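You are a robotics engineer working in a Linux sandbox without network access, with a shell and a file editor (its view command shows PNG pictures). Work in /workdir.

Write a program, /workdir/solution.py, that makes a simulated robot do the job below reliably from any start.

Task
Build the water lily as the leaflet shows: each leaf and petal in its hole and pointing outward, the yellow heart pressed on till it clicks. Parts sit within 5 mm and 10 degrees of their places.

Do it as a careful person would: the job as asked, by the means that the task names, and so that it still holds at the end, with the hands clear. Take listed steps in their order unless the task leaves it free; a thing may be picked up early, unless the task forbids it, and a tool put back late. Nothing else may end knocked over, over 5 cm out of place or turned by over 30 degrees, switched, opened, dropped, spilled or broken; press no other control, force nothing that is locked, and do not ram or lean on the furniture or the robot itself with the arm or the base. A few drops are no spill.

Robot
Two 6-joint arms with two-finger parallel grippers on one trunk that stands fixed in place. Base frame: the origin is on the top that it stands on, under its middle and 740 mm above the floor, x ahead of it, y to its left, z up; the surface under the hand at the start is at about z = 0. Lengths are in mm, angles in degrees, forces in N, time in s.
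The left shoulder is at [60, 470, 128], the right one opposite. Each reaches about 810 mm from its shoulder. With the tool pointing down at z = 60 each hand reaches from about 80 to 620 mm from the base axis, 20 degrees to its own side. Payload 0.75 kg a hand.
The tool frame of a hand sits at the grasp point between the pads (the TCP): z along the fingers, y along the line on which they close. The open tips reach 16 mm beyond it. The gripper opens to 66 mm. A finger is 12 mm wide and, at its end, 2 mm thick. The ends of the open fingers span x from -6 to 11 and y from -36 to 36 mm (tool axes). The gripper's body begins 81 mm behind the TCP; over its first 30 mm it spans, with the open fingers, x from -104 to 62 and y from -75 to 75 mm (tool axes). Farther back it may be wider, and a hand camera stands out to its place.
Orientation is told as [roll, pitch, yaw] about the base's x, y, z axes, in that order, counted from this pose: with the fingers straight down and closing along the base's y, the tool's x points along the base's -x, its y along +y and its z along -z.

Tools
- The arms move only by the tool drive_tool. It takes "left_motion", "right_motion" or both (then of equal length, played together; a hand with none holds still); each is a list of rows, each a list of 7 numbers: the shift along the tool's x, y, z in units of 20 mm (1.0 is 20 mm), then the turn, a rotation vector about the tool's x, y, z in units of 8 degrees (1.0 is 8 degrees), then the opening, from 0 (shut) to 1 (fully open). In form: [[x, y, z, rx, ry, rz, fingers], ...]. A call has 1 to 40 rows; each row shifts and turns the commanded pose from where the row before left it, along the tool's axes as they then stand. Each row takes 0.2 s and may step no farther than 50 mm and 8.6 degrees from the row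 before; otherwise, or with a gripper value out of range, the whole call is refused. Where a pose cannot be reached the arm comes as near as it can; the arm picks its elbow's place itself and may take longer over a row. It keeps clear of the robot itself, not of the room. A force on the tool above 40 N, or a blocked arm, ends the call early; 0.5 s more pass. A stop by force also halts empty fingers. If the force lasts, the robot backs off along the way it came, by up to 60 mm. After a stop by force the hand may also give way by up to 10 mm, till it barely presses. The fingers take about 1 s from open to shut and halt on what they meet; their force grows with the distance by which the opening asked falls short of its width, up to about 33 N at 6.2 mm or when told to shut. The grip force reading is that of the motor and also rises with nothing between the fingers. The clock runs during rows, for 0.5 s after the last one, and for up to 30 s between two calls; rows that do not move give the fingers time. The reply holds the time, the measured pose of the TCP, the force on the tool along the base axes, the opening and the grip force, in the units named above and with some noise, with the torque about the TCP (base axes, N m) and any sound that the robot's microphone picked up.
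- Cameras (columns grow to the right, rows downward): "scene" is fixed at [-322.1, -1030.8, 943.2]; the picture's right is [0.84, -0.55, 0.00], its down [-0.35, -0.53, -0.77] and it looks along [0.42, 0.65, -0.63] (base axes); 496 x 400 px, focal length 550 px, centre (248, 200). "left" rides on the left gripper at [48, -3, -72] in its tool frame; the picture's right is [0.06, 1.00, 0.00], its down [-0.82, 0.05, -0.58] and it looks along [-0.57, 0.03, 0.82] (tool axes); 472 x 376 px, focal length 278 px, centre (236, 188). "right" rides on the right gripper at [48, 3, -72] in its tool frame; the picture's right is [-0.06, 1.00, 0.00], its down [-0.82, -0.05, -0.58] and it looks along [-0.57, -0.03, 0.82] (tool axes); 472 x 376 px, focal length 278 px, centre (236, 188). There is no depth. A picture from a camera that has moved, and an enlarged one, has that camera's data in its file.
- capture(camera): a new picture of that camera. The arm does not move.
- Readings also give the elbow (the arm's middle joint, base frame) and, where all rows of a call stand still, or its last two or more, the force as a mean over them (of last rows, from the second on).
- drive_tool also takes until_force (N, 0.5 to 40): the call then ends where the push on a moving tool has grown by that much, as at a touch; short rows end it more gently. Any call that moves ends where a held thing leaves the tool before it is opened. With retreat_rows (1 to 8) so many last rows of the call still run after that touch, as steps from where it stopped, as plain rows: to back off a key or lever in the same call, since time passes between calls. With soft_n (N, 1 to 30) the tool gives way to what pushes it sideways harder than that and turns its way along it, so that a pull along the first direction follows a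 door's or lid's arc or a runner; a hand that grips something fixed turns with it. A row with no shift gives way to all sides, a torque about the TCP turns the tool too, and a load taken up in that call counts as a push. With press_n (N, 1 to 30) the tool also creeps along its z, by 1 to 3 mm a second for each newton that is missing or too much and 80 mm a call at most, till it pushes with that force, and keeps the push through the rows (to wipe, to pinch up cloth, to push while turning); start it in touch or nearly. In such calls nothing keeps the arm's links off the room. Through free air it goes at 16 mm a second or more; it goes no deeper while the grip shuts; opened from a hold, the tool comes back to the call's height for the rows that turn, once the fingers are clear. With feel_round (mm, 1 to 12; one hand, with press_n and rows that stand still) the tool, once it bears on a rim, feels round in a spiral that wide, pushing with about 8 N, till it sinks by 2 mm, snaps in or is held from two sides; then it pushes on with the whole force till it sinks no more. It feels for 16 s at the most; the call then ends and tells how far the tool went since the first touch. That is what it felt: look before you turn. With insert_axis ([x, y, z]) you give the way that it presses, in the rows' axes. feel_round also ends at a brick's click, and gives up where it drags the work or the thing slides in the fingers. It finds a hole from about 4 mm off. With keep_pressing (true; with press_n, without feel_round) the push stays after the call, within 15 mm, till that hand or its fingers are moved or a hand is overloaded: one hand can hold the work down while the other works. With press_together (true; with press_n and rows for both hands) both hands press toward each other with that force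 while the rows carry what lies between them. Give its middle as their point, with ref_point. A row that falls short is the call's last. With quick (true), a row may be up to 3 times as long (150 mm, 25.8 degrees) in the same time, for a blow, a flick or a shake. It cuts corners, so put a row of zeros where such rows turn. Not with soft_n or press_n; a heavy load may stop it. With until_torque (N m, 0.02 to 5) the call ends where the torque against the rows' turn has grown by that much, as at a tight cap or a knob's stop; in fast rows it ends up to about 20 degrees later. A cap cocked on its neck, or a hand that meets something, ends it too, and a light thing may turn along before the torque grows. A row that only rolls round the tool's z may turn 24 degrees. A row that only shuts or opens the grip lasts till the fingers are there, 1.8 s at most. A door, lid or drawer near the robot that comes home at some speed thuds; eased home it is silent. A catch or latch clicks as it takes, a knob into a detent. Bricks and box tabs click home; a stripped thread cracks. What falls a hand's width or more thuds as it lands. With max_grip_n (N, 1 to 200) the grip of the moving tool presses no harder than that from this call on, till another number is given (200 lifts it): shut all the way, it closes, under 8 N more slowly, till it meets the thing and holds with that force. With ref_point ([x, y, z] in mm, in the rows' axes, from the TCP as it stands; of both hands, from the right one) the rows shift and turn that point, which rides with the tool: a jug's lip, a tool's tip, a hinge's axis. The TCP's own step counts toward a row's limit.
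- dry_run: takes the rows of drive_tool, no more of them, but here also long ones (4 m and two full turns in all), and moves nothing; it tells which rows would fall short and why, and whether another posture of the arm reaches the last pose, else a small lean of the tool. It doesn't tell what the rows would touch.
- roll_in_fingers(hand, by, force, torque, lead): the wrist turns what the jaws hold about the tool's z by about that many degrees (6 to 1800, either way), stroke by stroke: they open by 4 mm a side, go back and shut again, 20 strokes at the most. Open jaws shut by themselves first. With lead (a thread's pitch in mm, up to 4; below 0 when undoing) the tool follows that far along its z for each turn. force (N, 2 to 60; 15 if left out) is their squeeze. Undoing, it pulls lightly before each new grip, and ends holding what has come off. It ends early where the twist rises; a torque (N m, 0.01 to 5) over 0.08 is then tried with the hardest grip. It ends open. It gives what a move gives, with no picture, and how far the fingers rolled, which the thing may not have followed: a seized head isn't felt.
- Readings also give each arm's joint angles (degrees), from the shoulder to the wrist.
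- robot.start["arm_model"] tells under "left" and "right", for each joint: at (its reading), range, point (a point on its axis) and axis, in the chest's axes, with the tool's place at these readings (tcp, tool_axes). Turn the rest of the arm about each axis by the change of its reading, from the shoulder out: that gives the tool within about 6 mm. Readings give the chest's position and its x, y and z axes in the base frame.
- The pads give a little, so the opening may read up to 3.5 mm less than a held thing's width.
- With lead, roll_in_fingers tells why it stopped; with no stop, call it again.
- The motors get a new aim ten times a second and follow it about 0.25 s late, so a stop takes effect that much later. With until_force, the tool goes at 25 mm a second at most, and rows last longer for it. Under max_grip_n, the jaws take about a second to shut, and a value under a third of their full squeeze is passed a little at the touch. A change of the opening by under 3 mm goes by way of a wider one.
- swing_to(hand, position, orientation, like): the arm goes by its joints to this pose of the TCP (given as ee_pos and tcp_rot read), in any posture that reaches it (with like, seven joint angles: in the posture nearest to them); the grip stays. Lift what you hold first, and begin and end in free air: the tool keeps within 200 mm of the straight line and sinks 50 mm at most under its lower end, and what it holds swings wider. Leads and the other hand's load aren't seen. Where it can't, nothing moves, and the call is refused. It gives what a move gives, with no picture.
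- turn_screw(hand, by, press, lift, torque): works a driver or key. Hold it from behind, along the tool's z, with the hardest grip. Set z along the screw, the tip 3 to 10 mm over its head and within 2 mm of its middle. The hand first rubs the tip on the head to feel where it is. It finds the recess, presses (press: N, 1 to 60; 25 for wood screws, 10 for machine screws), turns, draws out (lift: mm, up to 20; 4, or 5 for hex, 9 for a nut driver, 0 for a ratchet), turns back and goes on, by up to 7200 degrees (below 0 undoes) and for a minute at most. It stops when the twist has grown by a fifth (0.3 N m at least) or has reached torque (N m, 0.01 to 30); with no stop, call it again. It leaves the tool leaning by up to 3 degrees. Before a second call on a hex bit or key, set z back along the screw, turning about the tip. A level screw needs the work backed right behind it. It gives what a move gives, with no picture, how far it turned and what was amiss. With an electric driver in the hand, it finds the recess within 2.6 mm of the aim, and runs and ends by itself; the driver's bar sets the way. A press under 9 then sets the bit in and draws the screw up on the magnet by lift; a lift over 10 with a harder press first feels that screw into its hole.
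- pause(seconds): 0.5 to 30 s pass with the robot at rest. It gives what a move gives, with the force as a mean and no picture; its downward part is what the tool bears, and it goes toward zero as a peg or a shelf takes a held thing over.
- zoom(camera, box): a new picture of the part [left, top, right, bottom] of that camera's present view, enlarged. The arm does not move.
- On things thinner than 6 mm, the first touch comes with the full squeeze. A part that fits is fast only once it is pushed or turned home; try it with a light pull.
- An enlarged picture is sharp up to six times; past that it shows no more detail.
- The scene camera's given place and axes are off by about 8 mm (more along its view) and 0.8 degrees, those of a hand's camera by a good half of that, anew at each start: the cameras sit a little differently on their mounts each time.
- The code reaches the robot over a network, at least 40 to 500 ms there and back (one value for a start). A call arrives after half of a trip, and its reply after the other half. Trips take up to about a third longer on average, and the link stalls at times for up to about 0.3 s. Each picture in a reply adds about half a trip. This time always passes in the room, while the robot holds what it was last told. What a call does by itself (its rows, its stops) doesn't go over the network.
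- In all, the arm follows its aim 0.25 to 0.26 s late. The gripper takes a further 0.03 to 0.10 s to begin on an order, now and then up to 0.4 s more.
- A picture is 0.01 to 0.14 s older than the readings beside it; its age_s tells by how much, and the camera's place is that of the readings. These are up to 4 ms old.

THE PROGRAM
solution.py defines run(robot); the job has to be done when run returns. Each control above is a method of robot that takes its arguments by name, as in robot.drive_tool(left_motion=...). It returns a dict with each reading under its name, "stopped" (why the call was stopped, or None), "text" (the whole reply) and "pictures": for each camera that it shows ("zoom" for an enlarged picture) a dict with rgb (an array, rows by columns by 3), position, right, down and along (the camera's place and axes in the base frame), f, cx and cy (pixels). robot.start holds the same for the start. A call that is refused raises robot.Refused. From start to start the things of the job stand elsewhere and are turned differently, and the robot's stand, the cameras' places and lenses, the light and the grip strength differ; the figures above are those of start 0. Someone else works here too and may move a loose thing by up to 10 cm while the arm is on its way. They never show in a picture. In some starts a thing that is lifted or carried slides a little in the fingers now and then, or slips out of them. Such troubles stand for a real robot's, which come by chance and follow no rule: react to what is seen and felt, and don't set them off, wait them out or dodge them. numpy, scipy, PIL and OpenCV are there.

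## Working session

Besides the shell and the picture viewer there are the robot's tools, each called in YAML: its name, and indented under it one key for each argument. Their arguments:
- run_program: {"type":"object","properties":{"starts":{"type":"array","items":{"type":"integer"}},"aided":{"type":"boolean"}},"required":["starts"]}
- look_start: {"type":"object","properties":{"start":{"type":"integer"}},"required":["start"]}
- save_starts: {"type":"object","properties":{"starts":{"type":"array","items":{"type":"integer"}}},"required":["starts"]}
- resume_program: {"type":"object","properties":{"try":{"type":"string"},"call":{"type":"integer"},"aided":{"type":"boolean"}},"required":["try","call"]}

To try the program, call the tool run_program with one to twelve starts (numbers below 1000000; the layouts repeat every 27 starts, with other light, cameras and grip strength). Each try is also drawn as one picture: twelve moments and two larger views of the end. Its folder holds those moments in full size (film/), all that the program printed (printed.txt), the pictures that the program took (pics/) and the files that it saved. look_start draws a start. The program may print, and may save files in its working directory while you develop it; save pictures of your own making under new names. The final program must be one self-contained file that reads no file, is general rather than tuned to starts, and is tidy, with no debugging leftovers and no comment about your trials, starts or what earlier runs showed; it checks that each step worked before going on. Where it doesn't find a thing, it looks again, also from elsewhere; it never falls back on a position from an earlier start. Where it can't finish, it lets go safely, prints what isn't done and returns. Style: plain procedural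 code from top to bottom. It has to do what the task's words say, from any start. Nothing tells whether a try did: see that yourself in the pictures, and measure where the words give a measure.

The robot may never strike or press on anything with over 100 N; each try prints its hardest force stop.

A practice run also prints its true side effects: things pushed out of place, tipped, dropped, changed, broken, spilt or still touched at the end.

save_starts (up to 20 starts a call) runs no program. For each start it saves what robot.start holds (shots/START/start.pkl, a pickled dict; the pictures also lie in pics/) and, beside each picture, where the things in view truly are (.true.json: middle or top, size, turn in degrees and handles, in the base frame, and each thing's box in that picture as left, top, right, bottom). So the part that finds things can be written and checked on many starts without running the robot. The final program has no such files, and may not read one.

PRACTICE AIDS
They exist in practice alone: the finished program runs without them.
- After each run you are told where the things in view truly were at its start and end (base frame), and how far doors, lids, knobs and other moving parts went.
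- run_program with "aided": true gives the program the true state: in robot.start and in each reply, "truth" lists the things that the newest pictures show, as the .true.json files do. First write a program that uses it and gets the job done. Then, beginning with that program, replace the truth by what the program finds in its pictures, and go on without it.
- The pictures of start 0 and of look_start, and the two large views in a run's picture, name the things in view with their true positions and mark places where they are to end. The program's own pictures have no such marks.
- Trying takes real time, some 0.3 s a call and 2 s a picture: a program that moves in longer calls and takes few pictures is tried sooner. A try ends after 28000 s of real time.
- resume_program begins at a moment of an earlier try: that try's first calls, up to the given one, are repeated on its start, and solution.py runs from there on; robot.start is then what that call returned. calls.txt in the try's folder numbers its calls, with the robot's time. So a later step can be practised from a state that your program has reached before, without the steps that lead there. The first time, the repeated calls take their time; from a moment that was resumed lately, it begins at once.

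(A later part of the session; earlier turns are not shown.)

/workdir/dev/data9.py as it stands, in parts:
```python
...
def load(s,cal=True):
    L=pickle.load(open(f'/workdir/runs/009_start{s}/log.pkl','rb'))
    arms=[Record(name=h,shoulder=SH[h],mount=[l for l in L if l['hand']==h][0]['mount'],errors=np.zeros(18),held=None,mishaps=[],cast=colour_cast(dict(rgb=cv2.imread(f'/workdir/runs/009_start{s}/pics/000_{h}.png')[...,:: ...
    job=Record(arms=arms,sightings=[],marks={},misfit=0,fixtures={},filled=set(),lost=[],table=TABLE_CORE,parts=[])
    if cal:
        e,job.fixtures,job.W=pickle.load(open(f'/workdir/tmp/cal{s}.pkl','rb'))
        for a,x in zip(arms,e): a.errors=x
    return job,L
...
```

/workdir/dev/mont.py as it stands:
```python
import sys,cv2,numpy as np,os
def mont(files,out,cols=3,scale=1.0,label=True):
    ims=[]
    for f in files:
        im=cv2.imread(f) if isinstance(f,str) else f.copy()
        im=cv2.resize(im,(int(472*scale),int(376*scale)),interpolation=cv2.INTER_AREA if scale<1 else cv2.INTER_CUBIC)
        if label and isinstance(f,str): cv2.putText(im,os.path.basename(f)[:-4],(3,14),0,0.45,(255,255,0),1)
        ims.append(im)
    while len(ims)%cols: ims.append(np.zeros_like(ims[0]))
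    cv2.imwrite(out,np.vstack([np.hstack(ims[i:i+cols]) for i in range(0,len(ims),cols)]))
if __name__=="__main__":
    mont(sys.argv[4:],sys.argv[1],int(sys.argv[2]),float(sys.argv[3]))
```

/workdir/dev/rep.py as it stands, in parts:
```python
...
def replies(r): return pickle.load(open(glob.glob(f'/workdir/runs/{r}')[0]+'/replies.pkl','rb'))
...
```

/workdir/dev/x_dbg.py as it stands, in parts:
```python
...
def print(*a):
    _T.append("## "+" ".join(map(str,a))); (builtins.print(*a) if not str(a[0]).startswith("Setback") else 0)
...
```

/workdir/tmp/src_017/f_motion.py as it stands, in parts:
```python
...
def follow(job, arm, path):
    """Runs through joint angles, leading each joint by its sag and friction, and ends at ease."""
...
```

View /tmp/b.png

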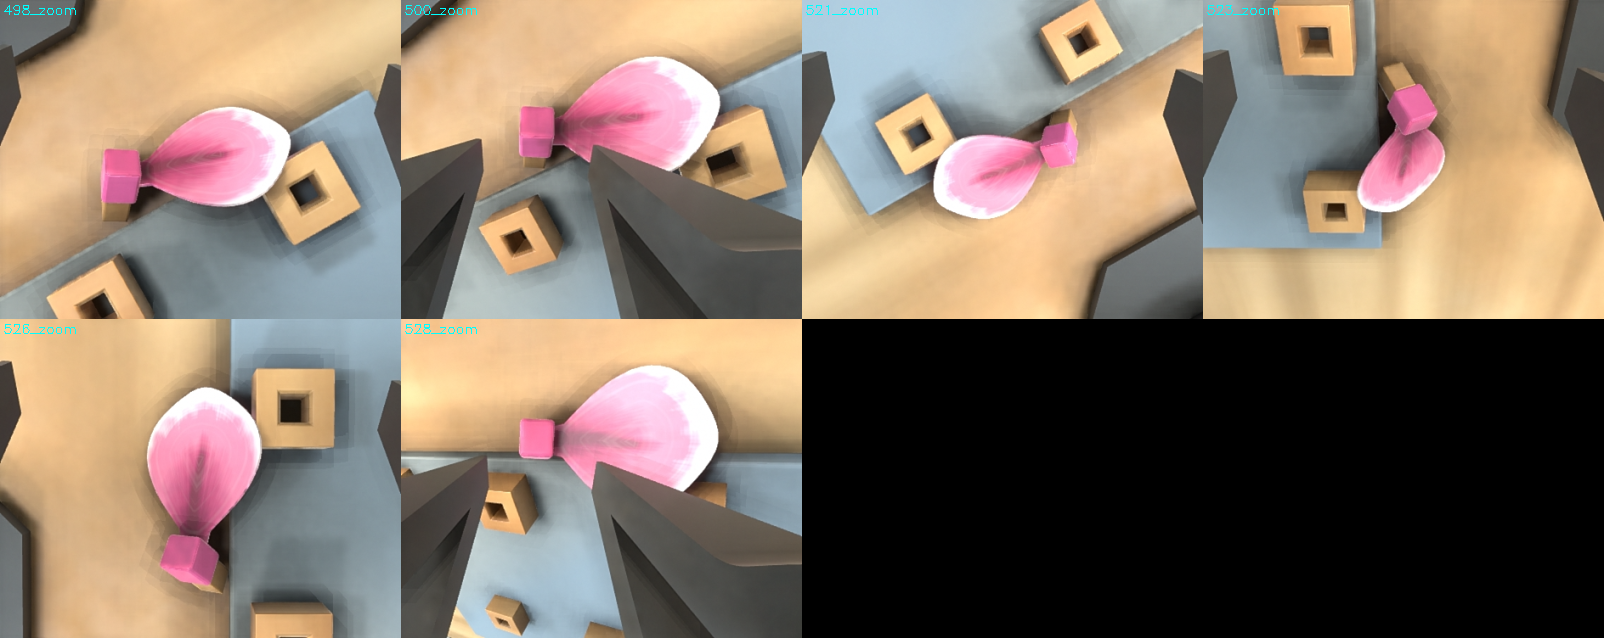

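View /tmp/d.png

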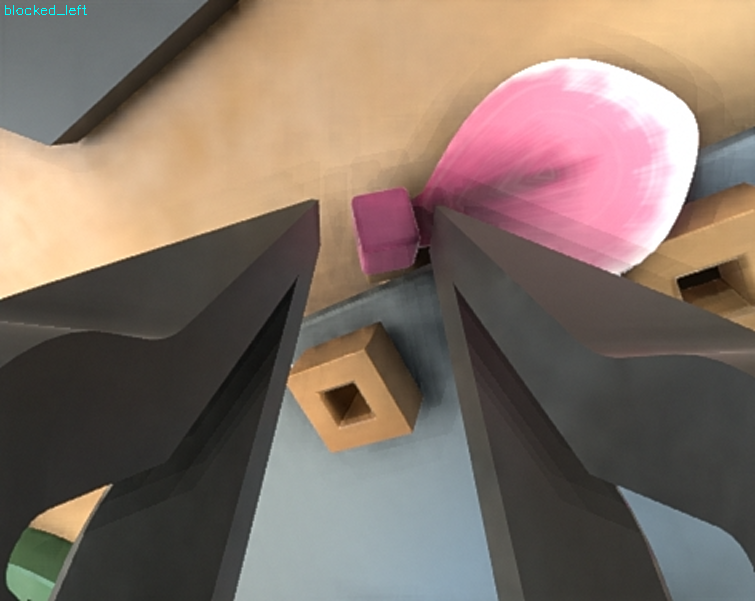

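```bash
cd /workdir; python - <<'E'
import glob,pickle,numpy as np
np.set_printoptions(precision=1,suppress=True,linewidth=200)
F=[];runs=[]
for f in sorted(glob.glob('runs/01[567]*/replies.pkl')):
    C=pickle.load(open(f,'rb')); cur=[]
    for i,(n,k,o) in enumerate(C):
        s=False
        if n=='drive_tool':
            h='left' if 'left_motion' in k else 'right'; r=np.array(k[h+'_motion'])
            s=len(r)==3 and abs(r[:,:6]).max()>1e-4
        if s: F.append(o[h+'_wrist_force']); cur.append((o[h+'_wrist_force'][2],r[0,6]>0))
        elif cur: runs.append((f[5:-12],i,cur)); cur=[]
F=np.array(F); print(len(F)); print(np.percentile(F[:,2],[0,1,50,90,99,99.5,99.9,100])); print(np.percentile(np.linalg.norm(F,axis=1),[0,1,50,90,99,99.5,99.9,100]))
print(np.bincount([len(c) for *_,c in runs]))
for f,i,c in runs:
    if max(x for x,_ in c)>12: print(f,i,'open' if c[0][1] else 'held',[x for x,_ in c])
E
grep -n "opening" src/f_motion.py | head; grep -n "def settle" -A16 src/f_motion.py; grep -n "mishaps=\[\]" -B3 src/g_look.py
```

```text
2718
[-2.2 -1.5 -0.2  0.7  9.6 14.6 20.3 21.5]
[ 0.1  0.3  1.3  3.5  9.9 14.7 20.6 21.7]
[  0 416 238 184  79  69  38  55]
015_start3 890 open [5.2, 9.4, 12.6, 10.8, 10.6, 15.2, 15.7]
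015_start4 372 open [8.6, 8.3, 11.6, 15.7, 16.2, 21.4, 20.2]
016_start1367 454 open [9.7, 9.6, 11.8, 12.2, 14.3, 15.1, 21.5]
017_start2088 518 open [7.5, 10.8, 11.9, 12.6, 15.0, 18.2, 19.1]
017_start2202 638 open [15.9, 17.6, 20.4, 0.6, -0.2, -1.5, -0.3]
14:        arm.joints, arm.opening = solve_joints(arm.shoulder, tool), reply[arm.name + "_opening"]
114:def set_grip(job, arm, opening):
115:    arm.grip = opening
97:def settle(job, arm, tool, point, within):
98-    """Nudges the arm till a point of the tool is where this pose puts it; the wrist does the last bit."""
99-    for patience in np.linspace(1, 1.8, 7):
100-        miss = moved(tool, point) - moved(tool_pose(arm), point)
101-        change = joints_for(arm, tool) - arm.joints
102-        if max(length(miss / within), length(to_step(inverse(tool) @ tool_pose(arm))[3:])) < patience:
103-            break
104-        lever = levers(arm, arm.joints, point) / np.array(within)[:, None]
105-        moving = (abs(change) > 0.4) | [False, abs(miss[2]) > 0.7 * within[2], False, True, True, False]
106-        change[~moving] = 0
107-        change[moving] += np.linalg.solve(lever[:, moving].T @ lever[:, moving] + np.eye(moving.sum()),
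108-                                          lever[:, moving].T @ (miss / within - lever @ change))
109-        goal = arm.joints + change
110-        follow(job, arm, goal[None])
111-        arm.trim += 0.35 * np.clip(goal - arm.joints, -0.6, 0.6)
112-
113-
21-    return Record(name=name, shoulder=np.array(shoulder, float), mount=inverse(best_fit(fits).pose),
22-                  errors=np.zeros(18), joints=solve_joints(shoulder, tool), command=tool, trim=np.zeros(6),
23-                  opening=opening, grip=FULL_OPENING, held=None, grasp=None, taken_at=None, fumbled=False,
24:                  mishaps=[], cast=colour_cast(picture))
```

```bash
cd /workdir; python - <<'E'
def sub(f,a,b):
    t=open(f).read(); assert t.count(a)==1,(f,a); open(f,'w').write(t.replace(a,b))
sub('src/f_motion.py','''reply[arm.name + "_opening"]
''','''reply[arm.name + "_opening"]
        arm.push = reply[arm.name + "_wrist_force"][2]
''')
sub('src/f_motion.py','''"""Nudges the arm till a point of the tool is where this pose puts it; the wrist does the last bit."""''','''"""Nudges the arm till a point of the tool is where this pose puts it, or the tool bears down on something."""''')
sub('src/f_motion.py','''        follow(job, arm, goal[None])
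        arm.trim +=''','''        follow(job, arm, goal[None])
        if arm.push > 12:
            break
        arm.trim +=''')
sub('src/g_look.py','''mishaps=[], cast''','''push=0.0, mishaps=[], cast''')
E
cd dev; python build.py; cd ..; diff solution.py dev/clean_019.py; python -c "import solution"; awk 'length>120' solution.py; grep -c "trace\|DBG" solution.py
```

```text
746d745
<         arm.push = reply[arm.name + "_wrist_force"][2]
830c829
<     """Nudges the arm till a point of the tool is where this pose puts it, or the tool bears down on something."""
---
>     """Nudges the arm till a point of the tool is where this pose puts it; the wrist does the last bit."""
843,844d841
<         if arm.push > 12:
<             break
892c889
<                   push=0.0, mishaps=[], cast=colour_cast(picture))
---
>                   mishaps=[], cast=colour_cast(picture))
0
```

run_program:
  starts: [3014,3025,3026,3027,4039,4068,4150,4234,4313,4421,4507,4616]

```text
start 3014: the program ran to its end; ended at 1807 s after 759 calls; force stops 0; side effects: none; picture: runs/024_start3014/film.png
truly, at the start (base frame, mm): lily pad middle [359.0, 210.0, 23.0], turned -90.0 degrees; lily leaf middle [192.0, 217.0, 5.0], turned 158.0 degrees; lily leaf middle [169.0, -70.0, 5.0], turned 5.0 degrees; lily leaf middle [339.0, -274.0, 5.0], turned -87.0 degrees; large petal middle [129.0, 595.0, 3.0], turned 118.0 degrees; large petal middle [553.0, 548.0, 3.0], turned -39.0 degrees; large petal middle [344.0, 563.0, 11.0], turned -56.0 degrees; large petal middle [200.0, 403.0, 3.0], turned -10.0 degrees; small petal middle [495.0, -115.0, 4.0], turned -135.0 degrees; small petal middle [468.0, 39.0, 4.0], turned 56.0 degrees; small petal middle [269.0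, -273.0, 4.0], turned -113.0 degrees; small petal middle [178.0, -210.0, 4.0], turned 135.0 degrees; small petal middle [302.0, -84.0, 12.0], turned -10.0 degrees; lily heart middle [476.0, 233.0, 18.0], turned 45.0 degrees; leaf board middle [345.0, -95.0, 12.0], turned -90.0 degrees; lily leaflet middle [615.0, 230.0, 133.0], turned -88.0 degrees
truly, at the end (base frame, mm): lily pad middle [359.0, 212.0, 23.0], turned -89.0 degrees; lily leaf middle [266.0, 211.0, 20.0], turned 91.0 degrees; lily leaf middle [434.0, 268.0, 20.0], turned -53.0 degrees; lily leaf middle [435.0, 158.0, 20.0], turned -125.0 degrees; large petal middle [382.0, 284.0, 28.0], turned -17.0 degrees; large petal middle [297.0, 256.0, 28.0], turned 55.0 degrees; large petal middle [383.0, 141.0, 28.0], turned -161.0 degrees; large petal middle [298.0, 167.0, 28.0], turned 127.0 degrees; large petal middle [434.0, 213.0, 28.0], turned -89.0 degrees; small petal middle [346.0, 251.0, 48.0], turned 19.0 degrees; small petal middle [392.0, 236.0, 48.0], turned -53.0 degrees; small petal middle [347.0, 173.0, 48.0], turned 162.0 degrees; small petal middle [392.0, 188.0, 48.0], turned -125.0 degrees; small petal middle [318.0, 212.0, 48.0], turned 91.0 degrees; lily heart middle [359.0, 212.0, 51.0], turned 31.0 degrees; petal board middle [352.0, 476.0, 12.0], turned -92.0 degrees
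Setback: the fingers did not get round a large petal.
Setback: the fingers did not get round a large petal.
Setback: a large petal is not seen where it was.
Setback: the left arm stopped in row 9 (left hand): the held thing left the tool; the commanded pose is now the measured one.
The water lily is built.

start 3025: the program ran to its end; ended at 1428 s after 611 calls; force stops 0; side effects: none; picture: runs/024_start3025/film.png
truly, at the start (base frame, mm): lily pad middle [357.0, 111.0, 23.0], turned -82.0 degrees; lily leaf middle [437.0, -47.0, 5.0], turned 133.0 degrees; lily leaf middle [457.0, -174.0, 8.0], turned 160.0 degrees; lily leaf middle [128.0, -224.0, 5.0], turned -79.0 degrees; large petal middle [273.0, 381.0, 18.0], turned 80.0 degrees; large petal middle [205.0, 195.0, 3.0], turned 92.0 degrees; large petal middle [442.0, 271.0, 7.0], turned 26.0 degrees; large petal middle [413.0, 411.0, 11.0], turned -142.0 degrees; large petal middle [349.0, 254.0, 8.0], turned -136.0 degrees; small petal middle [363.0, -88.0, 19.0], turned 164.0 degrees; small petal middle [204.0, -52.0, 4.0], turned 165.0 degrees; small petal middle [436.0, -333.0, 9.0], turned 158.0 degrees; small petal middle [315.0, -395.0, 4.0], turned 144.0 degrees; small petal middle [201.0, -129.0, 4.0], turned -178.0 degrees; lily heart middle [144.0, 303.0, 18.0], turned 132.0 degrees; leaf board middle [345.0, -195.0, 12.0], turned -90.0 degrees
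truly, at the end (base frame, mm): lily pad middle [352.0, 117.0, 23.0], turned -83.0 degrees; lily leaf middle [433.0, 72.0, 20.0], turned -119.0 degrees; lily leaf middle [259.0, 106.0, 20.0], turned 97.0 degrees; lily leaf middle [420.0, 180.0, 20.0], turned -47.0 degrees; large petal middle [297.0, 66.0, 28.0], turned 133.0 degrees; large petal middle [366.0, 191.0, 28.0], turned -11.0 degrees; large petal middle [383.0, 49.0, 28.0], turned -155.0 degrees; large petal middle [427.0, 126.0, 28.0], turned -83.0 degrees; large petal middle [286.0, 154.0, 28.0], turned 61.0 degrees; small petal middle [382.0, 145.0, 48.0], turned -47.0 degrees; small petal middle [344.0, 77.0, 48.0], turned 169.0 degrees; small petal middle [334.0, 154.0, 48.0], turned 25.0 degrees; small petal middle [311.0, 112.0, 48.0], turned 98.0 degrees; small petal middle [388.0, 97.0, 48.0], turned -119.0 degrees; lily heart middle [352.0, 117.0, 51.0], turned 134.0 degrees; petal board middle [342.0, 374.0, 12.0], turned -89.0 degrees
The water lily is built.

start 3026: the program ran to its end; ended at 1244 s after 568 calls; force stops 0; side effects: none; picture: runs/024_start3026/film.png
truly, at the start (base frame, mm): lily pad middle [193.0, 40.0, 23.0], turned -178.0 degrees; lily leaf middle [255.0, -85.0, 10.0], turned -20.0 degrees; lily leaf middle [80.0, -103.0, 5.0], turned 32.0 degrees; lily leaf middle [409.0, 61.0, 5.0], turned 144.0 degrees; large petal middle [266.0, 440.0, 11.0], turned 96.0 degrees; large petal middle [313.0, 220.0, 3.0], turned 102.0 degrees; large petal middle [400.0, 321.0, 14.0], turned -41.0 degrees; large petal middle [404.0, 412.0, 8.0], turned -84.0 degrees; large petal middle [166.0, 172.0, 3.0], turned -98.0 degrees; small petal middle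 [450.0, -88.0, 4.0], turned -67.0 degrees; small petal middle [298.0, -322.0, 9.0], turned -157.0 degrees; small petal middle [446.0, -290.0, 4.0], turned -115.0 degrees; small petal middle [176.0, -198.0, 8.0], turned -13.0 degrees; small petal middle [334.0, -297.0, 20.0], turned 96.0 degrees; lily heart middle [350.0, 144.0, 18.0], turned -18.0 degrees; leaf board middle [295.0, -195.0, 12.0], turned -90.0 degrees
truly, at the end (base frame, mm): lily pad middle [193.0, 40.0, 23.0], turned -178.0 degrees; lily leaf middle [251.0, -33.0, 20.0], turned -142.0 degrees; lily leaf middle [142.0, -37.0, 20.0], turned 146.0 degrees; lily leaf middle [189.0, 133.0, 20.0], turned 2.0 degrees; large petal middle [265.0, 20.0, 28.0], turned -106.0 degrees; large petal middle [146.0, 99.0, 28.0], turned 38.0 degrees; large petal middle [196.0, -35.0, 28.0], turned -178.0 degrees; large petal middle [122.0, 14.0, 28.0], turned 110.0 degrees; large petal middle [234.0, 103.0, 28.0], turned -34.0 degrees; small petal middle [170.0, 5.0, 47.0], turned 146.0 degrees; small petal middle [153.0, 52.0, 48.0], turned 75.0 degrees; small petal middle [219.0, 9.0, 48.0], turned -141.0 degrees; small petal middle [231.0, 55.0, 48.0], turned -70.0 degrees; small petal middle [191.0, 81.0, 48.0], turned 2.0 degrees; lily heart middle [193.0, 40.0, 51.0], turned -176.0 degrees; petal board middle [295.0, 375.0, 12.0], turned -90.0 degrees
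The water lily is built.

start 3027: the program ran to its end; ended at 1715 s after 633 calls; force stops 0; side effects: none; picture: runs/024_start3027/film.png
truly, at the start (base frame, mm): lily pad middle [414.0, 31.0, 23.0], turned 85.0 degrees; lily leaf middle [261.0, 76.0, 5.0], turned -31.0 degrees; lily leaf middle [291.0, -181.0, 13.0], turned -177.0 degrees; lily leaf middle [112.0, -285.0, 5.0], turned -99.0 degrees; large petal middle [263.0, 503.0, 8.0], turned 68.0 degrees; large petal middle [156.0, 200.0, 3.0], turned 92.0 degrees; large petal middle [452.0, 321.0, 11.0], turned 177.0 degrees; large petal middle [420.0, 511.0, 8.0], turned 36.0 degrees; large petal middle [117.0, 288.0, 3.0], turned 72.0 degrees; small petal middle [320.0, 173.0, 4.0], turned -62.0 degrees; small petal middle [200.0, -212.0, 12.0], turned -179.0 degrees; small petal middle [277.0, -374.0, 4.0], turned 105.0 degrees; small petal middle [448.0, -134.0, 8.0], turned 123.0 degrees; small petal middle [163.0, -52.0, 4.0], turned 66.0 degrees; lily heart middle [305.0, 380.0, 26.0], turned 41.0 degrees; leaf board middle [345.0, -195.0, 12.0], turned -90.0 degrees
truly, at the end (base frame, mm): lily pad middle [414.0, 32.0, 23.0], turned 85.0 degrees; lily leaf middle [343.0, 93.0, 20.0], turned 49.0 degrees; lily leaf middle [334.0, -16.0, 20.0], turned 121.0 degrees; lily leaf middle [506.0, 24.0, 21.0], turned -95.0 degrees; large petal middle [478.0, 71.0, 28.0], turned -59.0 degrees; large petal middle [339.0, 38.0, 28.0], turned 85.0 degrees; large petal middle [396.0, 105.0, 28.0], turned 13.0 degrees; large petal middle [471.0, -17.0, 28.0], turned -131.0 degrees; large petal middle [385.0, -37.0, 28.0], turned 157.0 degrees; small petal middle [454.0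, 29.0, 48.0], turned -95.0 degrees; small petal middle [382.0, 59.0, 48.0], turned 49.0 degrees; small petal middle [379.0, 11.0, 48.0], turned 121.0 degrees; small petal middle [429.0, 70.0, 48.0], turned -23.0 degrees; small petal middle [423.0, -8.0, 48.0], turned -167.0 degrees; lily heart middle [414.0, 32.0, 51.0], turned 94.0 degrees; petal board middle [354.0, 382.0, 12.0], turned -89.0 degrees
The water lily is built.

start 4039: the program ran to its end; ended at 1470 s after 600 calls; force stops 0; side effects: none; picture: runs/024_start4039/film.png
truly, at the start (base frame, mm): lily pad middle [188.0, 104.0, 23.0], turned -79.0 degrees; lily leaf middle [271.0, -83.0, 13.0], turned -171.0 degrees; lily leaf middle [384.0, -124.0, 13.0], turned -22.0 degrees; lily leaf middle [-3.0, -136.0, 5.0], turned 107.0 degrees; large petal middle [410.0, 338.0, 8.0], turned -112.0 degrees; large petal middle [396.0, 265.0, 3.0], turned -79.0 degrees; large petal middle [124.0, 240.0, 3.0], turned -158.0 degrees; large petal middle [404.0, 469.0, 8.0], turned -66.0 degrees; large petal middle [367.0, 590.0, 3.0], turned -78.0 degrees; small petal middle [346.0, -239.0, 17.0], turned 142.0 degrees; small petal middle [374.0, 29.0, 4.0], turned 35.0 degrees; small petal middle [217.0, -167.0, 21.0], turned 119.0 degrees; small petal middle [277.0, -265.0, 16.0], turned -75.0 degrees; small petal middle [365.0, -321.0, 4.0], turned -85.0 degrees; lily heart middle [316.0, 508.0, 26.0], turned -96.0 degrees; leaf board middle [295.0, -145.0, 12.0], turned -90.0 degrees
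truly, at the end (base frame, mm): lily pad middle [186.0, 106.0, 23.0], turned -79.0 degrees; lily leaf middle [270.0, 66.0, 20.0], turned -115.0 degrees; lily leaf middle [95.0, 89.0, 20.0], turned 101.0 degrees; lily leaf middle [250.0, 174.0, 20.0], turned -43.0 degrees; large petal middle [196.0, 181.0, 28.0], turned -7.0 degrees; large petal middle [118.0, 139.0, 28.0], turned 65.0 degrees; large petal middle [135.0, 52.0, 28.0], turned 137.0 degrees; large petal middle [260.0, 120.0, 28.0], turned -79.0 degrees; large petal middle [222.0, 40.0, 28.0], turned -151.0 degrees; small petal middle [146.0, 99.0, 48.0], turned 101.0 degrees; small petal middle [181.0, 66.0, 48.0], turned 173.0 degrees; small petal middle [214.0, 136.0, 48.0], turned -42.0 degrees; small petal middle [223.0, 88.0, 48.0], turned -115.0 degrees; small petal middle [167.0, 142.0, 48.0], turned 29.0 degrees; lily heart middle [186.0, 106.0, 51.0], turned -164.0 degrees; petal board middle [295.0, 425.0, 12.0], turned -90.0 degrees
The water lily is built.

start 4068: the program ran to its end; ended at 1511 s after 676 calls; force stops 0; side effects: none; picture: runs/024_start4068/film.png
truly, at the start (base frame, mm): lily pad middle [329.0, 229.0, 23.0], turned -90.0 degrees; lily leaf middle [187.0, 282.0, 5.0], turned 61.0 degrees; lily leaf middle [128.0, -38.0, 5.0], turned -78.0 degrees; lily leaf middle [449.0, -125.0, 10.0], turned -59.0 degrees; large petal middle [301.0, 391.0, 11.0], turned 38.0 degrees; large petal middle [559.0, 457.0, 3.0], turned -4.0 degrees; large petal middle [109.0, 591.0, 3.0], turned 116.0 degrees; large petal middle [184.0, 382.0, 3.0], turned -163.0 degrees; small petal middle [172.0, 210.0, 4.0], turned 14.0 degrees; small petal middle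 [172.0, 93.0, 4.0], turned 32.0 degrees; small petal middle [179.0, -229.0, 4.0], turned 93.0 degrees; small petal middle [380.0, -251.0, 4.0], turned 11.0 degrees; small petal middle [328.0, -253.0, 4.0], turned -84.0 degrees; lily heart middle [346.0, 507.0, 26.0], turned -87.0 degrees; leaf board middle [350.0, -95.0, 12.0], turned -88.0 degrees; lily leaflet middle [616.0, 138.0, 133.0], turned -93.0 degrees
truly, at the end (base frame, mm): lily pad middle [327.0, 232.0, 23.0], turned -89.0 degrees; lily leaf middle [403.0, 178.0, 20.0], turned -125.0 degrees; lily leaf middle [234.0, 231.0, 20.0], turned 91.0 degrees; lily leaf middle [401.0, 288.0, 20.0], turned -53.0 degrees; large petal middle [349.0, 304.0, 28.0], turned -17.0 degrees; large petal middle [351.0, 161.0, 28.0], turned -161.0 degrees; large petal middle [267.0, 187.0, 28.0], turned 127.0 degrees; large petal middle [265.0, 275.0, 28.0], turned 55.0 degrees; large petal middle [402.0, 233.0, 28.0], turned -89.0 degrees; small petal middle [359.0, 256.0, 48.0], turned -53.0 degrees; small petal middle [286.0, 231.0, 48.0], turned 91.0 degrees; small petal middle [314.0, 271.0, 48.0], turned 19.0 degrees; small petal middle [315.0, 193.0, 48.0], turned 163.0 degrees; small petal middle [360.0, 208.0, 48.0], turned -125.0 degrees; lily heart middle [327.0, 232.0, 51.0], turned -89.0 degrees; petal board middle [345.0, 475.0, 12.0], turned -90.0 degrees
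Setback: a large petal is not seen where it was.
Setback: the left arm stopped in row 11 (left hand): the held thing left the tool; the commanded pose is now the measured one.
The water lily is built.

start 4150: the program ran to its end; ended at 1532 s after 640 calls; force stops 0; side effects: none; picture: runs/024_start4150/film.png
truly, at the start (base frame, mm): lily pad middle [339.0, 81.0, 23.0], turned -170.0 degrees; lily leaf middle [321.0, -80.0, 8.0], turned 173.0 degrees; lily leaf middle [409.0, -159.0, 13.0], turned 15.0 degrees; lily leaf middle [168.0, -125.0, 5.0], turned 163.0 degrees; large petal middle [328.0, 326.0, 11.0], turned -154.0 degrees; large petal middle [235.0, 496.0, 16.0], turned 131.0 degrees; large petal middle [247.0, 242.0, 8.0], turned -163.0 degrees; large petal middle [398.0, 466.0, 11.0], turned -111.0 degrees; small petal middle [202.0, -3.0, 4.0], turned 0.0 degrees; small petal middle [442.0, -256.0, 8.0], turned 92.0 degrees; small petal middle [183.0, 36.0, 4.0], turned 117.0 degrees; small petal middle [293.0, -334.0, 9.0], turned -177.0 degrees; small petal middle [337.0, -244.0, 12.0], turned -135.0 degrees; lily heart middle [168.0, 147.0, 18.0], turned -120.0 degrees; leaf board middle [345.0, -195.0, 12.0], turned -90.0 degrees; lily leaflet middle [587.0, 38.0, 133.0], turned -90.0 degrees
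truly, at the end (base frame, mm): lily pad middle [336.0, 84.0, 23.0], turned -168.0 degrees; lily leaf middle [298.0, -1.0, 20.0], turned 156.0 degrees; lily leaf middle [405.0, 21.0, 20.0], turned -132.0 degrees; lily leaf middle [317.0, 175.0, 20.0], turned 12.0 degrees; large petal middle [271.0, 47.0, 28.0], turned 120.0 degrees; large petal middle [280.0, 134.0, 28.0], turned 48.0 degrees; large petal middle [411.0, 75.0, 28.0], turned -96.0 degrees; large petal middle [351.0, 10.0, 28.0], turned -168.0 degrees; large petal middle [367.0, 152.0, 28.0], turned -24.0 degrees; small petal middle [319.0, 47.0, 48.0], turned 156.0 degrees; small petal middle [328.0, 124.0, 48.0], turned 12.0 degrees; small petal middle [366.0, 56.0, 48.0], turned -132.0 degrees; small petal middle [373.0, 104.0, 47.0], turned -60.0 degrees; small petal middle [295.0, 88.0, 48.0], turned 84.0 degrees; lily heart middle [336.0, 84.0, 51.0], turned -146.0 degrees; petal board middle [345.0, 375.0, 12.0], turned -90.0 degrees
Setback: a small petal is not seen where it was.
The water lily is built.

start 4234: the program ran to its end; ended at 1753 s after 686 calls; force stops 0; side effects: none; picture: runs/024_start4234/film.png
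truly, at the start (base frame, mm): lily pad middle [383.0, 116.0, 23.0], turned -176.0 degrees; lily leaf middle [248.0, 92.0, 5.0], turned 0.0 degrees; lily leaf middle [184.0, -77.0, 5.0], turned -25.0 degrees; large petal middle [145.0, 158.0, 3.0], turned 96.0 degrees; large petal middle [90.0, 323.0, 3.0], turned 73.0 degrees; large petal middle [183.0, -4.0, 3.0], turned -101.0 degrees; large petal middle [381.0, 393.0, 18.0], turned 43.0 degrees; large petal middle [241.0, 510.0, 3.0], turned 92.0 degrees; small petal middle [491.0, -104.0, 4.0], turned -163.0 degrees; small petal middle [470.0, -232.0, 6.0], turned 178.0 degrees; small petal middle [441.0, -321.0, 9.0], turned -161.0 degrees; small petal middle [326.0, -151.0, 12.0], turned -26.0 degrees; small petal middle [281.0, -70.0, 8.0], turned 101.0 degrees; lily heart middle [414.0, 509.0, 18.0], turned -14.0 degrees; leaf board middle [345.0, -195.0, 12.0], turned -90.0 degrees; lily leaflet middle [623.0, 100.0, 133.0], turned -89.0 degrees
truly, at the end (base frame, mm): lily pad middle [381.0, 118.0, 23.0], turned -177.0 degrees; lily leaf middle [331.0, 39.0, 20.0], turned 147.0 degrees; lily leaf middle [440.0, 45.0, 20.0], turned -141.0 degrees; lily leaf middle [376.0, 211.0, 20.0], turned 3.0 degrees; large petal middle [334.0, 176.0, 28.0], turned 39.0 degrees; large petal middle [385.0, 42.0, 28.0], turned -177.0 degrees; large petal middle [454.0, 98.0, 28.0], turned -105.0 degrees; large petal middle [311.0, 90.0, 28.0], turned 111.0 degrees; large petal middle [422.0, 181.0, 28.0], turned -33.0 degrees; small petal middle [342.0, 128.0, 48.0], turned 75.0 degrees; small petal middle [407.0, 86.0, 48.0], turned -141.0 degrees; small petal middle [420.0, 132.0, 48.0], turned -69.0 degrees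; small petal middle [359.0, 83.0, 48.0], turned 147.0 degrees; small petal middle [379.0, 158.0, 48.0], turned 4.0 degrees; lily heart middle [381.0, 118.0, 51.0], turned 141.0 degrees; petal board middle [345.0, 375.0, 12.0], turned -90.0 degrees
Setback: the left arm stopped in row 8 (left hand): the held thing left the tool; the commanded pose is now the measured one.
Setback: the right arm stopped in row 15 (right hand): the held thing left the tool; the commanded pose is now the measured one.
The water lily is built.

start 4313: the program ran to its end; ended at 1459 s after 609 calls; force stops 0; side effects: none; picture: runs/024_start4313/film.png
truly, at the start (base frame, mm): lily pad middle [345.0, 145.0, 23.0], turned -179.0 degrees; lily leaf middle [99.0, -158.0, 5.0], turned 35.0 degrees; lily leaf middle [300.0, -213.0, 20.0], turned -127.0 degrees; lily leaf middle [440.0, -261.0, 5.0], turned -48.0 degrees; large petal middle [386.0, 529.0, 8.0], turned -31.0 degrees; large petal middle [102.0, 140.0, 3.0], turned 91.0 degrees; large petal middle [298.0, 455.0, 18.0], turned -90.0 degrees; large petal middle [164.0, 220.0, 3.0], turned -95.0 degrees; large petal middle [260.0, 493.0, 11.0], turned -105.0 degrees; small petal middle [181.0, -315.0, 5.0], turned -139.0 degrees; small petal middle [415.0, -32.0, 4.0], turned 154.0 degrees; small petal middle [148.0, 50.0, 4.0], turned 100.0 degrees; small petal middle [177.0, -66.0, 8.0], turned -113.0 degrees; small petal middle [259.0, -312.0, 8.0], turned -51.0 degrees; lily heart middle [330.0, -20.0, 18.0], turned -146.0 degrees; leaf board middle [295.0, -195.0, 12.0], turned -90.0 degrees
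truly, at the end (base frame, mm): lily pad middle [342.0, 147.0, 23.0], turned -180.0 degrees; lily leaf middle [342.0, 240.0, 20.0], turned 0.0 degrees; lily leaf middle [288.0, 71.0, 20.0], turned 145.0 degrees; lily leaf middle [398.0, 72.0, 20.0], turned -144.0 degrees; large petal middle [298.0, 208.0, 28.0], turned 36.0 degrees; large petal middle [386.0, 208.0, 28.0], turned -36.0 degrees; large petal middle [271.0, 123.0, 28.0], turned 108.0 degrees; large petal middle [414.0, 125.0, 28.0], turned -108.0 degrees; large petal middle [343.0, 72.0, 28.0], turned -180.0 degrees; small petal middle [367.0, 114.0, 48.0], turned -143.0 degrees; small petal middle [303.0, 160.0, 48.0], turned 73.0 degrees; small petal middle [381.0, 160.0, 48.0], turned -71.0 degrees; small petal middle [318.0, 114.0, 48.0], turned 144.0 degrees; small petal middle [342.0, 188.0, 48.0], turned 1.0 degrees; lily heart middle [342.0, 147.0, 51.0], turned 121.0 degrees; petal board middle [299.0, 410.0, 12.0], turned -85.0 degrees
The water lily is built.

start 4421: the program ran to its end; ended at 1512 s after 610 calls; force stops 0; side effects: none; picture: runs/024_start4421/film.png
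truly, at the start (base frame, mm): lily pad middle [345.0, 145.0, 23.0], turned -179.0 degrees; lily leaf middle [99.0, -158.0, 5.0], turned 34.0 degrees; lily leaf middle [300.0, -213.0, 20.0], turned -127.0 degrees; lily leaf middle [440.0, -261.0, 5.0], turned -48.0 degrees; large petal middle [386.0, 529.0, 8.0], turned -31.0 degrees; large petal middle [102.0, 140.0, 3.0], turned 91.0 degrees; large petal middle [299.0, 455.0, 18.0], turned -90.0 degrees; large petal middle [164.0, 220.0, 3.0], turned -95.0 degrees; small petal middle [181.0, -315.0, 5.0], turned -139.0 degrees; small petal middle [415.0, -32.0, 4.0], turned 154.0 degrees; small petal middle [148.0, 50.0, 4.0], turned 100.0 degrees; small petal middle [177.0, -66.0, 8.0], turned -113.0 degrees; small petal middle [259.0, -312.0, 8.0], turned -51.0 degrees; lily heart middle [330.0, -20.0, 18.0], turned -146.0 degrees; leaf board middle [295.0, -195.0, 12.0], turned -90.0 degrees; lily leaflet middle [578.0, 131.0, 133.0], turned -91.0 degrees
truly, at the end (base frame, mm): lily pad middle [344.0, 145.0, 23.0], turned -178.0 degrees; lily leaf middle [341.0, 239.0, 20.0], turned 2.0 degrees; lily leaf middle [291.0, 69.0, 20.0], turned 146.0 degrees; lily leaf middle [401.0, 72.0, 20.0], turned -142.0 degrees; large petal middle [347.0, 70.0, 28.0], turned -178.0 degrees; large petal middle [273.0, 120.0, 28.0], turned 110.0 degrees; large petal middle [298.0, 205.0, 28.0], turned 38.0 degrees; large petal middle [386.0, 208.0, 28.0], turned -34.0 degrees; large petal middle [416.0, 125.0, 28.0], turned -106.0 degrees; small petal middle [369.0, 113.0, 48.0], turned -142.0 degrees; small petal middle [305.0, 157.0, 47.0], turned 74.0 degrees; small petal middle [383.0, 159.0, 48.0], turned -70.0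 degrees; small petal middle [321.0, 112.0, 48.0], turned 146.0 degrees; small petal middle [343.0, 186.0, 48.0], turned 2.0 degrees; lily heart middle [344.0, 145.0, 51.0], turned -139.0 degrees; petal board middle [300.0, 410.0, 12.0], turned -85.0 degrees
Setback: the left arm stopped in row 13 (left hand): the held thing left the tool; the commanded pose is now the measured one.
The water lily is built.

start 4507: the program ran to its end; ended at 1421 s after 643 calls; force stops 0; side effects: none; picture: runs/024_start4507/film.png
truly, at the start (base frame, mm): lily pad middle [388.0, 10.0, 23.0], turned -79.0 degrees; lily leaf middle [162.0, -228.0, 5.0], turned -133.0 degrees; lily leaf middle [502.0, -240.0, 5.0], turned -7.0 degrees; lily leaf middle [208.0, -220.0, 16.0], turned -81.0 degrees; large petal middle [141.0, 85.0, 3.0], turned 146.0 degrees; large petal middle [21.0, 216.0, 3.0], turned 83.0 degrees; large petal middle [294.0, 194.0, 11.0], turned 0.0 degrees; large petal middle [467.0, 392.0, 8.0], turned -94.0 degrees; small petal middle [208.0, -122.0, 4.0], turned 88.0 degrees; small petal middle [198.0, -398.0, 4.0], turned 90.0 degrees; small petal middle [456.0, -133.0, 4.0], turned -91.0 degrees; small petal middle [454.0, -317.0, 9.0], turned -80.0 degrees; small petal middle [256.0, -507.0, 4.0], turned 152.0 degrees; lily heart middle [239.0, 86.0, 18.0], turned -75.0 degrees; leaf board middle [345.0, -295.0, 12.0], turned -90.0 degrees; petal board middle [345.0, 275.0, 12.0], turned -90.0 degrees
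truly, at the end (base frame, mm): lily pad middle [385.0, 11.0, 23.0], turned -80.0 degrees; lily leaf middle [449.0, 79.0, 20.0], turned -44.0 degrees; lily leaf middle [294.0, -5.0, 20.0], turned 100.0 degrees; lily leaf middle [469.0, -29.0, 20.0], turned -116.0 degrees; large petal middle [333.0, -43.0, 28.0], turned 136.0 degrees; large petal middle [459.0, 25.0, 28.0], turned -80.0 degrees; large petal middle [317.0, 44.0, 28.0], turned 64.0 degrees; large petal middle [395.0, 86.0, 28.0], turned -8.0 degrees; large petal middle [421.0, -55.0, 28.0], turned -152.0 degrees; small petal middle [414.0, 41.0, 48.0], turned -44.0 degrees; small petal middle [345.0, 4.0, 48.0], turned 100.0 degrees; small petal middle [380.0, -29.0, 48.0], turned 174.0 degrees; small petal middle [366.0, 47.0, 48.0], turned 28.0 degrees; small petal middle [422.0, -7.0, 48.0], turned -115.0 degrees; lily heart middle [385.0, 11.0, 51.0], turned -134.0 degrees; leaf board middle [345.0, -295.0, 12.0], turned -90.0 degrees
The water lily is built.

start 4616: the program ran to its end; ended at 1650 s after 690 calls; force stops 0; side effects: none; picture: runs/024_start4616/film.png
truly, at the start (base frame, mm): lily pad middle [351.0, 87.0, 23.0], turned -83.0 degrees; lily leaf middle [300.0, -235.0, 13.0], turned 170.0 degrees; lily leaf middle [432.0, -169.0, 8.0], turned 89.0 degrees; lily leaf middle [542.0, -370.0, 5.0], turned 175.0 degrees; large petal middle [249.0, 458.0, 17.0], turned -177.0 degrees; large petal middle [499.0, 220.0, 3.0], turned -88.0 degrees; large petal middle [134.0, 324.0, 3.0], turned 9.0 degrees; large petal middle [302.0, 347.0, 11.0], turned -149.0 degrees; large petal middle [144.0, 199.0, 3.0], turned 39.0 degrees; small petal middle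 [182.0, -249.0, 4.0], turned 128.0 degrees; small petal middle [209.0, -329.0, 4.0], turned 68.0 degrees; small petal middle [212.0, -181.0, 14.0], turned -10.0 degrees; small petal middle [174.0, -61.0, 4.0], turned 146.0 degrees; small petal middle [425.0, -35.0, 4.0], turned -59.0 degrees; lily heart middle [332.0, 595.0, 12.0], turned -27.0 degrees; leaf board middle [345.0, -195.0, 12.0], turned -90.0 degrees
truly, at the end (base frame, mm): lily pad middle [348.0, 89.0, 23.0], turned -82.0 degrees; lily leaf middle [430.0, 45.0, 20.0], turned -118.0 degrees; lily leaf middle [255.0, 77.0, 20.0], turned 98.0 degrees; lily leaf middle [415.0, 153.0, 20.0], turned -46.0 degrees; large petal middle [422.0, 99.0, 28.0], turned -82.0 degrees; large petal middle [361.0, 163.0, 28.0], turned -10.0 degrees; large petal middle [282.0, 125.0, 28.0], turned 62.0 degrees; large petal middle [293.0, 37.0, 28.0], turned 134.0 degrees; large petal middle [380.0, 21.0, 28.0], turned -154.0 degrees; small petal middle [330.0, 126.0, 48.0], turned 25.0 degrees; small petal middle [384.0, 69.0, 48.0], turned -118.0 degrees; small petal middle [340.0, 49.0, 48.0], turned 171.0 degrees; small petal middle [378.0, 117.0, 48.0], turned -46.0 degrees; small petal middle [307.0, 83.0, 48.0], turned 98.0 degrees; lily heart middle [348.0, 89.0, 51.0], turned -95.0 degrees; petal board middle [345.0, 375.0, 12.0], turned -90.0 degrees
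Setback: a small petal is not seen where it was.
The water lily is built.
```

```bash
cd /workdir; cat > /tmp/m.py <<'E'
import numpy as np
# pad x y turn | 3 leaves | 5 large | 5 small (x y z turn) | heart x y z, copied from the run's true end lines
D={3014:"359 212 -89 266 211 20 91 434 268 20 -53 435 158 20 -125 382 284 28 -17 297 256 28 55 383 141 28 -161 298 167 28 127 434 213 28 -89 346 251 48 19 392 236 48 -53 347 173 48 162 392 188 48 -125 318 212 48 91 359 212 51",
3025:"352 117 -83 433 72 20 -119 259 106 20 97 420 180 20 -47 297 66 28 133 366 191 28 -11 383 49 28 -155 427 126 28 -83 286 154 28 61 382 145 48 -47 344 77 48 169 334 154 48 25 311 112 48 98 388 97 48 -119 352 117 51",
3026:"193 40 -178 251 -33 20 -142 142 -37 20 146 189 133 20 2 265 20 28 -106 146 99 28 38 196 -35 28 -178 122 14 28 110 234 103 28 -34 170 5 47 146 153 52 48 75 219 9 48 -141 231 55 48 -70 191 81 48 2 193 40 51",
3027:"414 32 85 343 93 20 49 334 -16 20 121 506 24 21 -95 478 71 28 -59 339 38 28 85 396 105 28 13 471 -17 28 -131 385 -37 28 157 454 29 48 -95 382 59 48 49 379 11 48 121 429 70 48 -23 423 -8 48 -167 414 32 51",
4039:"186 106 -79 270 66 20 -115 95 89 20 101 250 174 20 -43 196 181 28 -7 118 139 28 65 135 52 28 137 260 120 28 -79 222 40 28 -151 146 99 48 101 181 66 48 173 214 136 48 -42 223 88 48 -115 167 142 48 29 186 106 51",
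4068:"327 232 -89 403 178 20 -125 234 231 20 91 401 288 20 -53 349 304 28 -17 351 161 28 -161 267 187 28 127 265 275 28 55 402 233 28 -89 359 256 48 -53 286 231 48 91 314 271 48 19 315 193 48 163 360 208 48 -125 327 232 51",
4150:"336 84 -168 298 -1 20 156 405 21 20 -132 317 175 20 12 271 47 28 120 280 134 28 48 411 75 28 -96 351 10 28 -168 367 152 28 -24 319 47 48 156 328 124 48 12 366 56 48 -132 373 104 47 -60 295 88 48 84 336 84 51",
4234:"381 118 -177 331 39 20 147 440 45 20 -141 376 211 20 3 334 176 28 39 385 42 28 -177 454 98 28 -105 311 90 28 111 422 181 28 -33 342 128 48 75 407 86 48 -141 420 132 48 -69 359 83 48 147 379 158 48 4 381 118 51",
4313:"342 147 -180 342 240 20 0 288 71 20 145 398 72 20 -144 298 208 28 36 386 208 28 -36 271 123 28 108 414 125 28 -108 343 72 28 -180 367 114 48 -143 303 160 48 73 381 160 48 -71 318 114 48 144 342 188 48 1 342 147 51",
4421:"344 145 -178 341 239 20 2 291 69 20 146 401 72 20 -142 347 70 28 -178 273 120 28 110 298 205 28 38 386 208 28 -34 416 125 28 -106 369 113 48 -142 305 157 47 74 383 159 48 -70 321 112 48 146 343 186 48 2 344 145 51",
4507:"385 11 -80 449 79 20 -44 294 -5 20 100 469 -29 20 -116 333 -43 28 136 459 25 28 -80 317 44 28 64 395 86 28 -8 421 -55 28 -152 414 41 48 -44 345 4 48 100 380 -29 48 174 366 47 48 28 422 -7 48 -115 385 11 51",
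4616:"348 89 -82 430 45 20 -118 255 77 20 98 415 153 20 -46 422 99 28 -82 361 163 28 -10 282 125 28 62 293 37 28 134 380 21 28 -154 330 126 48 25 384 69 48 -118 340 49 48 171 378 117 48 -46 307 83 48 98 348 89 51"}
K=[(93,20,(0,144,216))]*3+[(75,28,range(36,360,72))]*5+[(41,48,range(0,360,72))]*5
for s,t in D.items():
    v=np.array(t.split(),float); pad=v[:3]; P=v[3:55].reshape(13,4); e=[];used=set()
    for p,(r,z,ds) in zip(P,K):
        c=[(np.linalg.norm(p[:3]-[pad[0]+r*np.cos(np.radians(pad[2]+d)),pad[1]+r*np.sin(np.radians(pad[2]+d)),z]),abs((p[3]+90-pad[2]-d+180)%360-180),d) for d in ds]
        e.append(min(c)[:2]); used.add((r,min(c)[2]))
    print(s,len(used),"seats; worst mm/deg",np.max(e,0).round(1),"heart off",np.linalg.norm(v[55:]-[*pad[:2],51]))
E
python /tmp/m.py; cmp solution.py runs/024_start4616/solution.py && echo "final file = tested file"; grep -c "left the tool" runs/024*/printed.txt | tr '\n' ' '; echo; cat runs/024*/printed.txt | sed 's/row [0-9]*//' | sort | uniq -c; grep -n "open(\|pickle\|imwrite\|truth" solution.py; python dev/mont.py /tmp/c.png 4 0.8 runs/024*/film/11_*.png
```

```text
3014 13 seats; worst mm/deg [84. 54.] heart off 0.0
3025 13 seats; worst mm/deg [84.4 54. ] heart off 0.0
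3026 13 seats; worst mm/deg [85.2 54. ] heart off 0.0
3027 13 seats; worst mm/deg [85.2 54. ] heart off 0.0
4039 13 seats; worst mm/deg [83.8 54. ] heart off 0.0
4068 13 seats; worst mm/deg [84. 54.] heart off 0.0
4150 13 seats; worst mm/deg [84.4 54. ] heart off 0.0
4234 13 seats; worst mm/deg [85.6 54. ] heart off 0.0
4313 13 seats; worst mm/deg [85.4 55. ] heart off 0.0
4421 13 seats; worst mm/deg [84.7 54. ] heart off 0.0
4507 13 seats; worst mm/deg [85.2 54. ] heart off 0.0
4616 13 seats; worst mm/deg [84.2 54. ] heart off 0.0
final file = tested file
runs/024_start3014/printed.txt:1 runs/024_start3025/printed.txt:0 runs/024_start3026/printed.txt:0 runs/024_start3027/printed.txt:0 runs/024_start4039/printed.txt:0 runs/024_start4068/printed.txt:1 runs/024_start4150/printed.txt:0 runs/024_start4234/printed.txt:2 runs/024_start4313/printed.txt:0 runs/024_start4421/printed.txt:1 runs/024_start4507/printed.txt:0 runs/024_start4616/printed.txt:0 
      2 Setback: a large petal is not seen where it was.
      2 Setback: a small petal is not seen where it was.
      2 Setback: the fingers did not get round a large petal.
      4 Setback: the left arm stopped in  (left hand): the held thing left the tool; the commanded pose is now the measured one.
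      1 Setback: the right arm stopped in  (right hand): the held thing left the tool; the commanded pose is now the measured one.
     12 The water lily is built.
```

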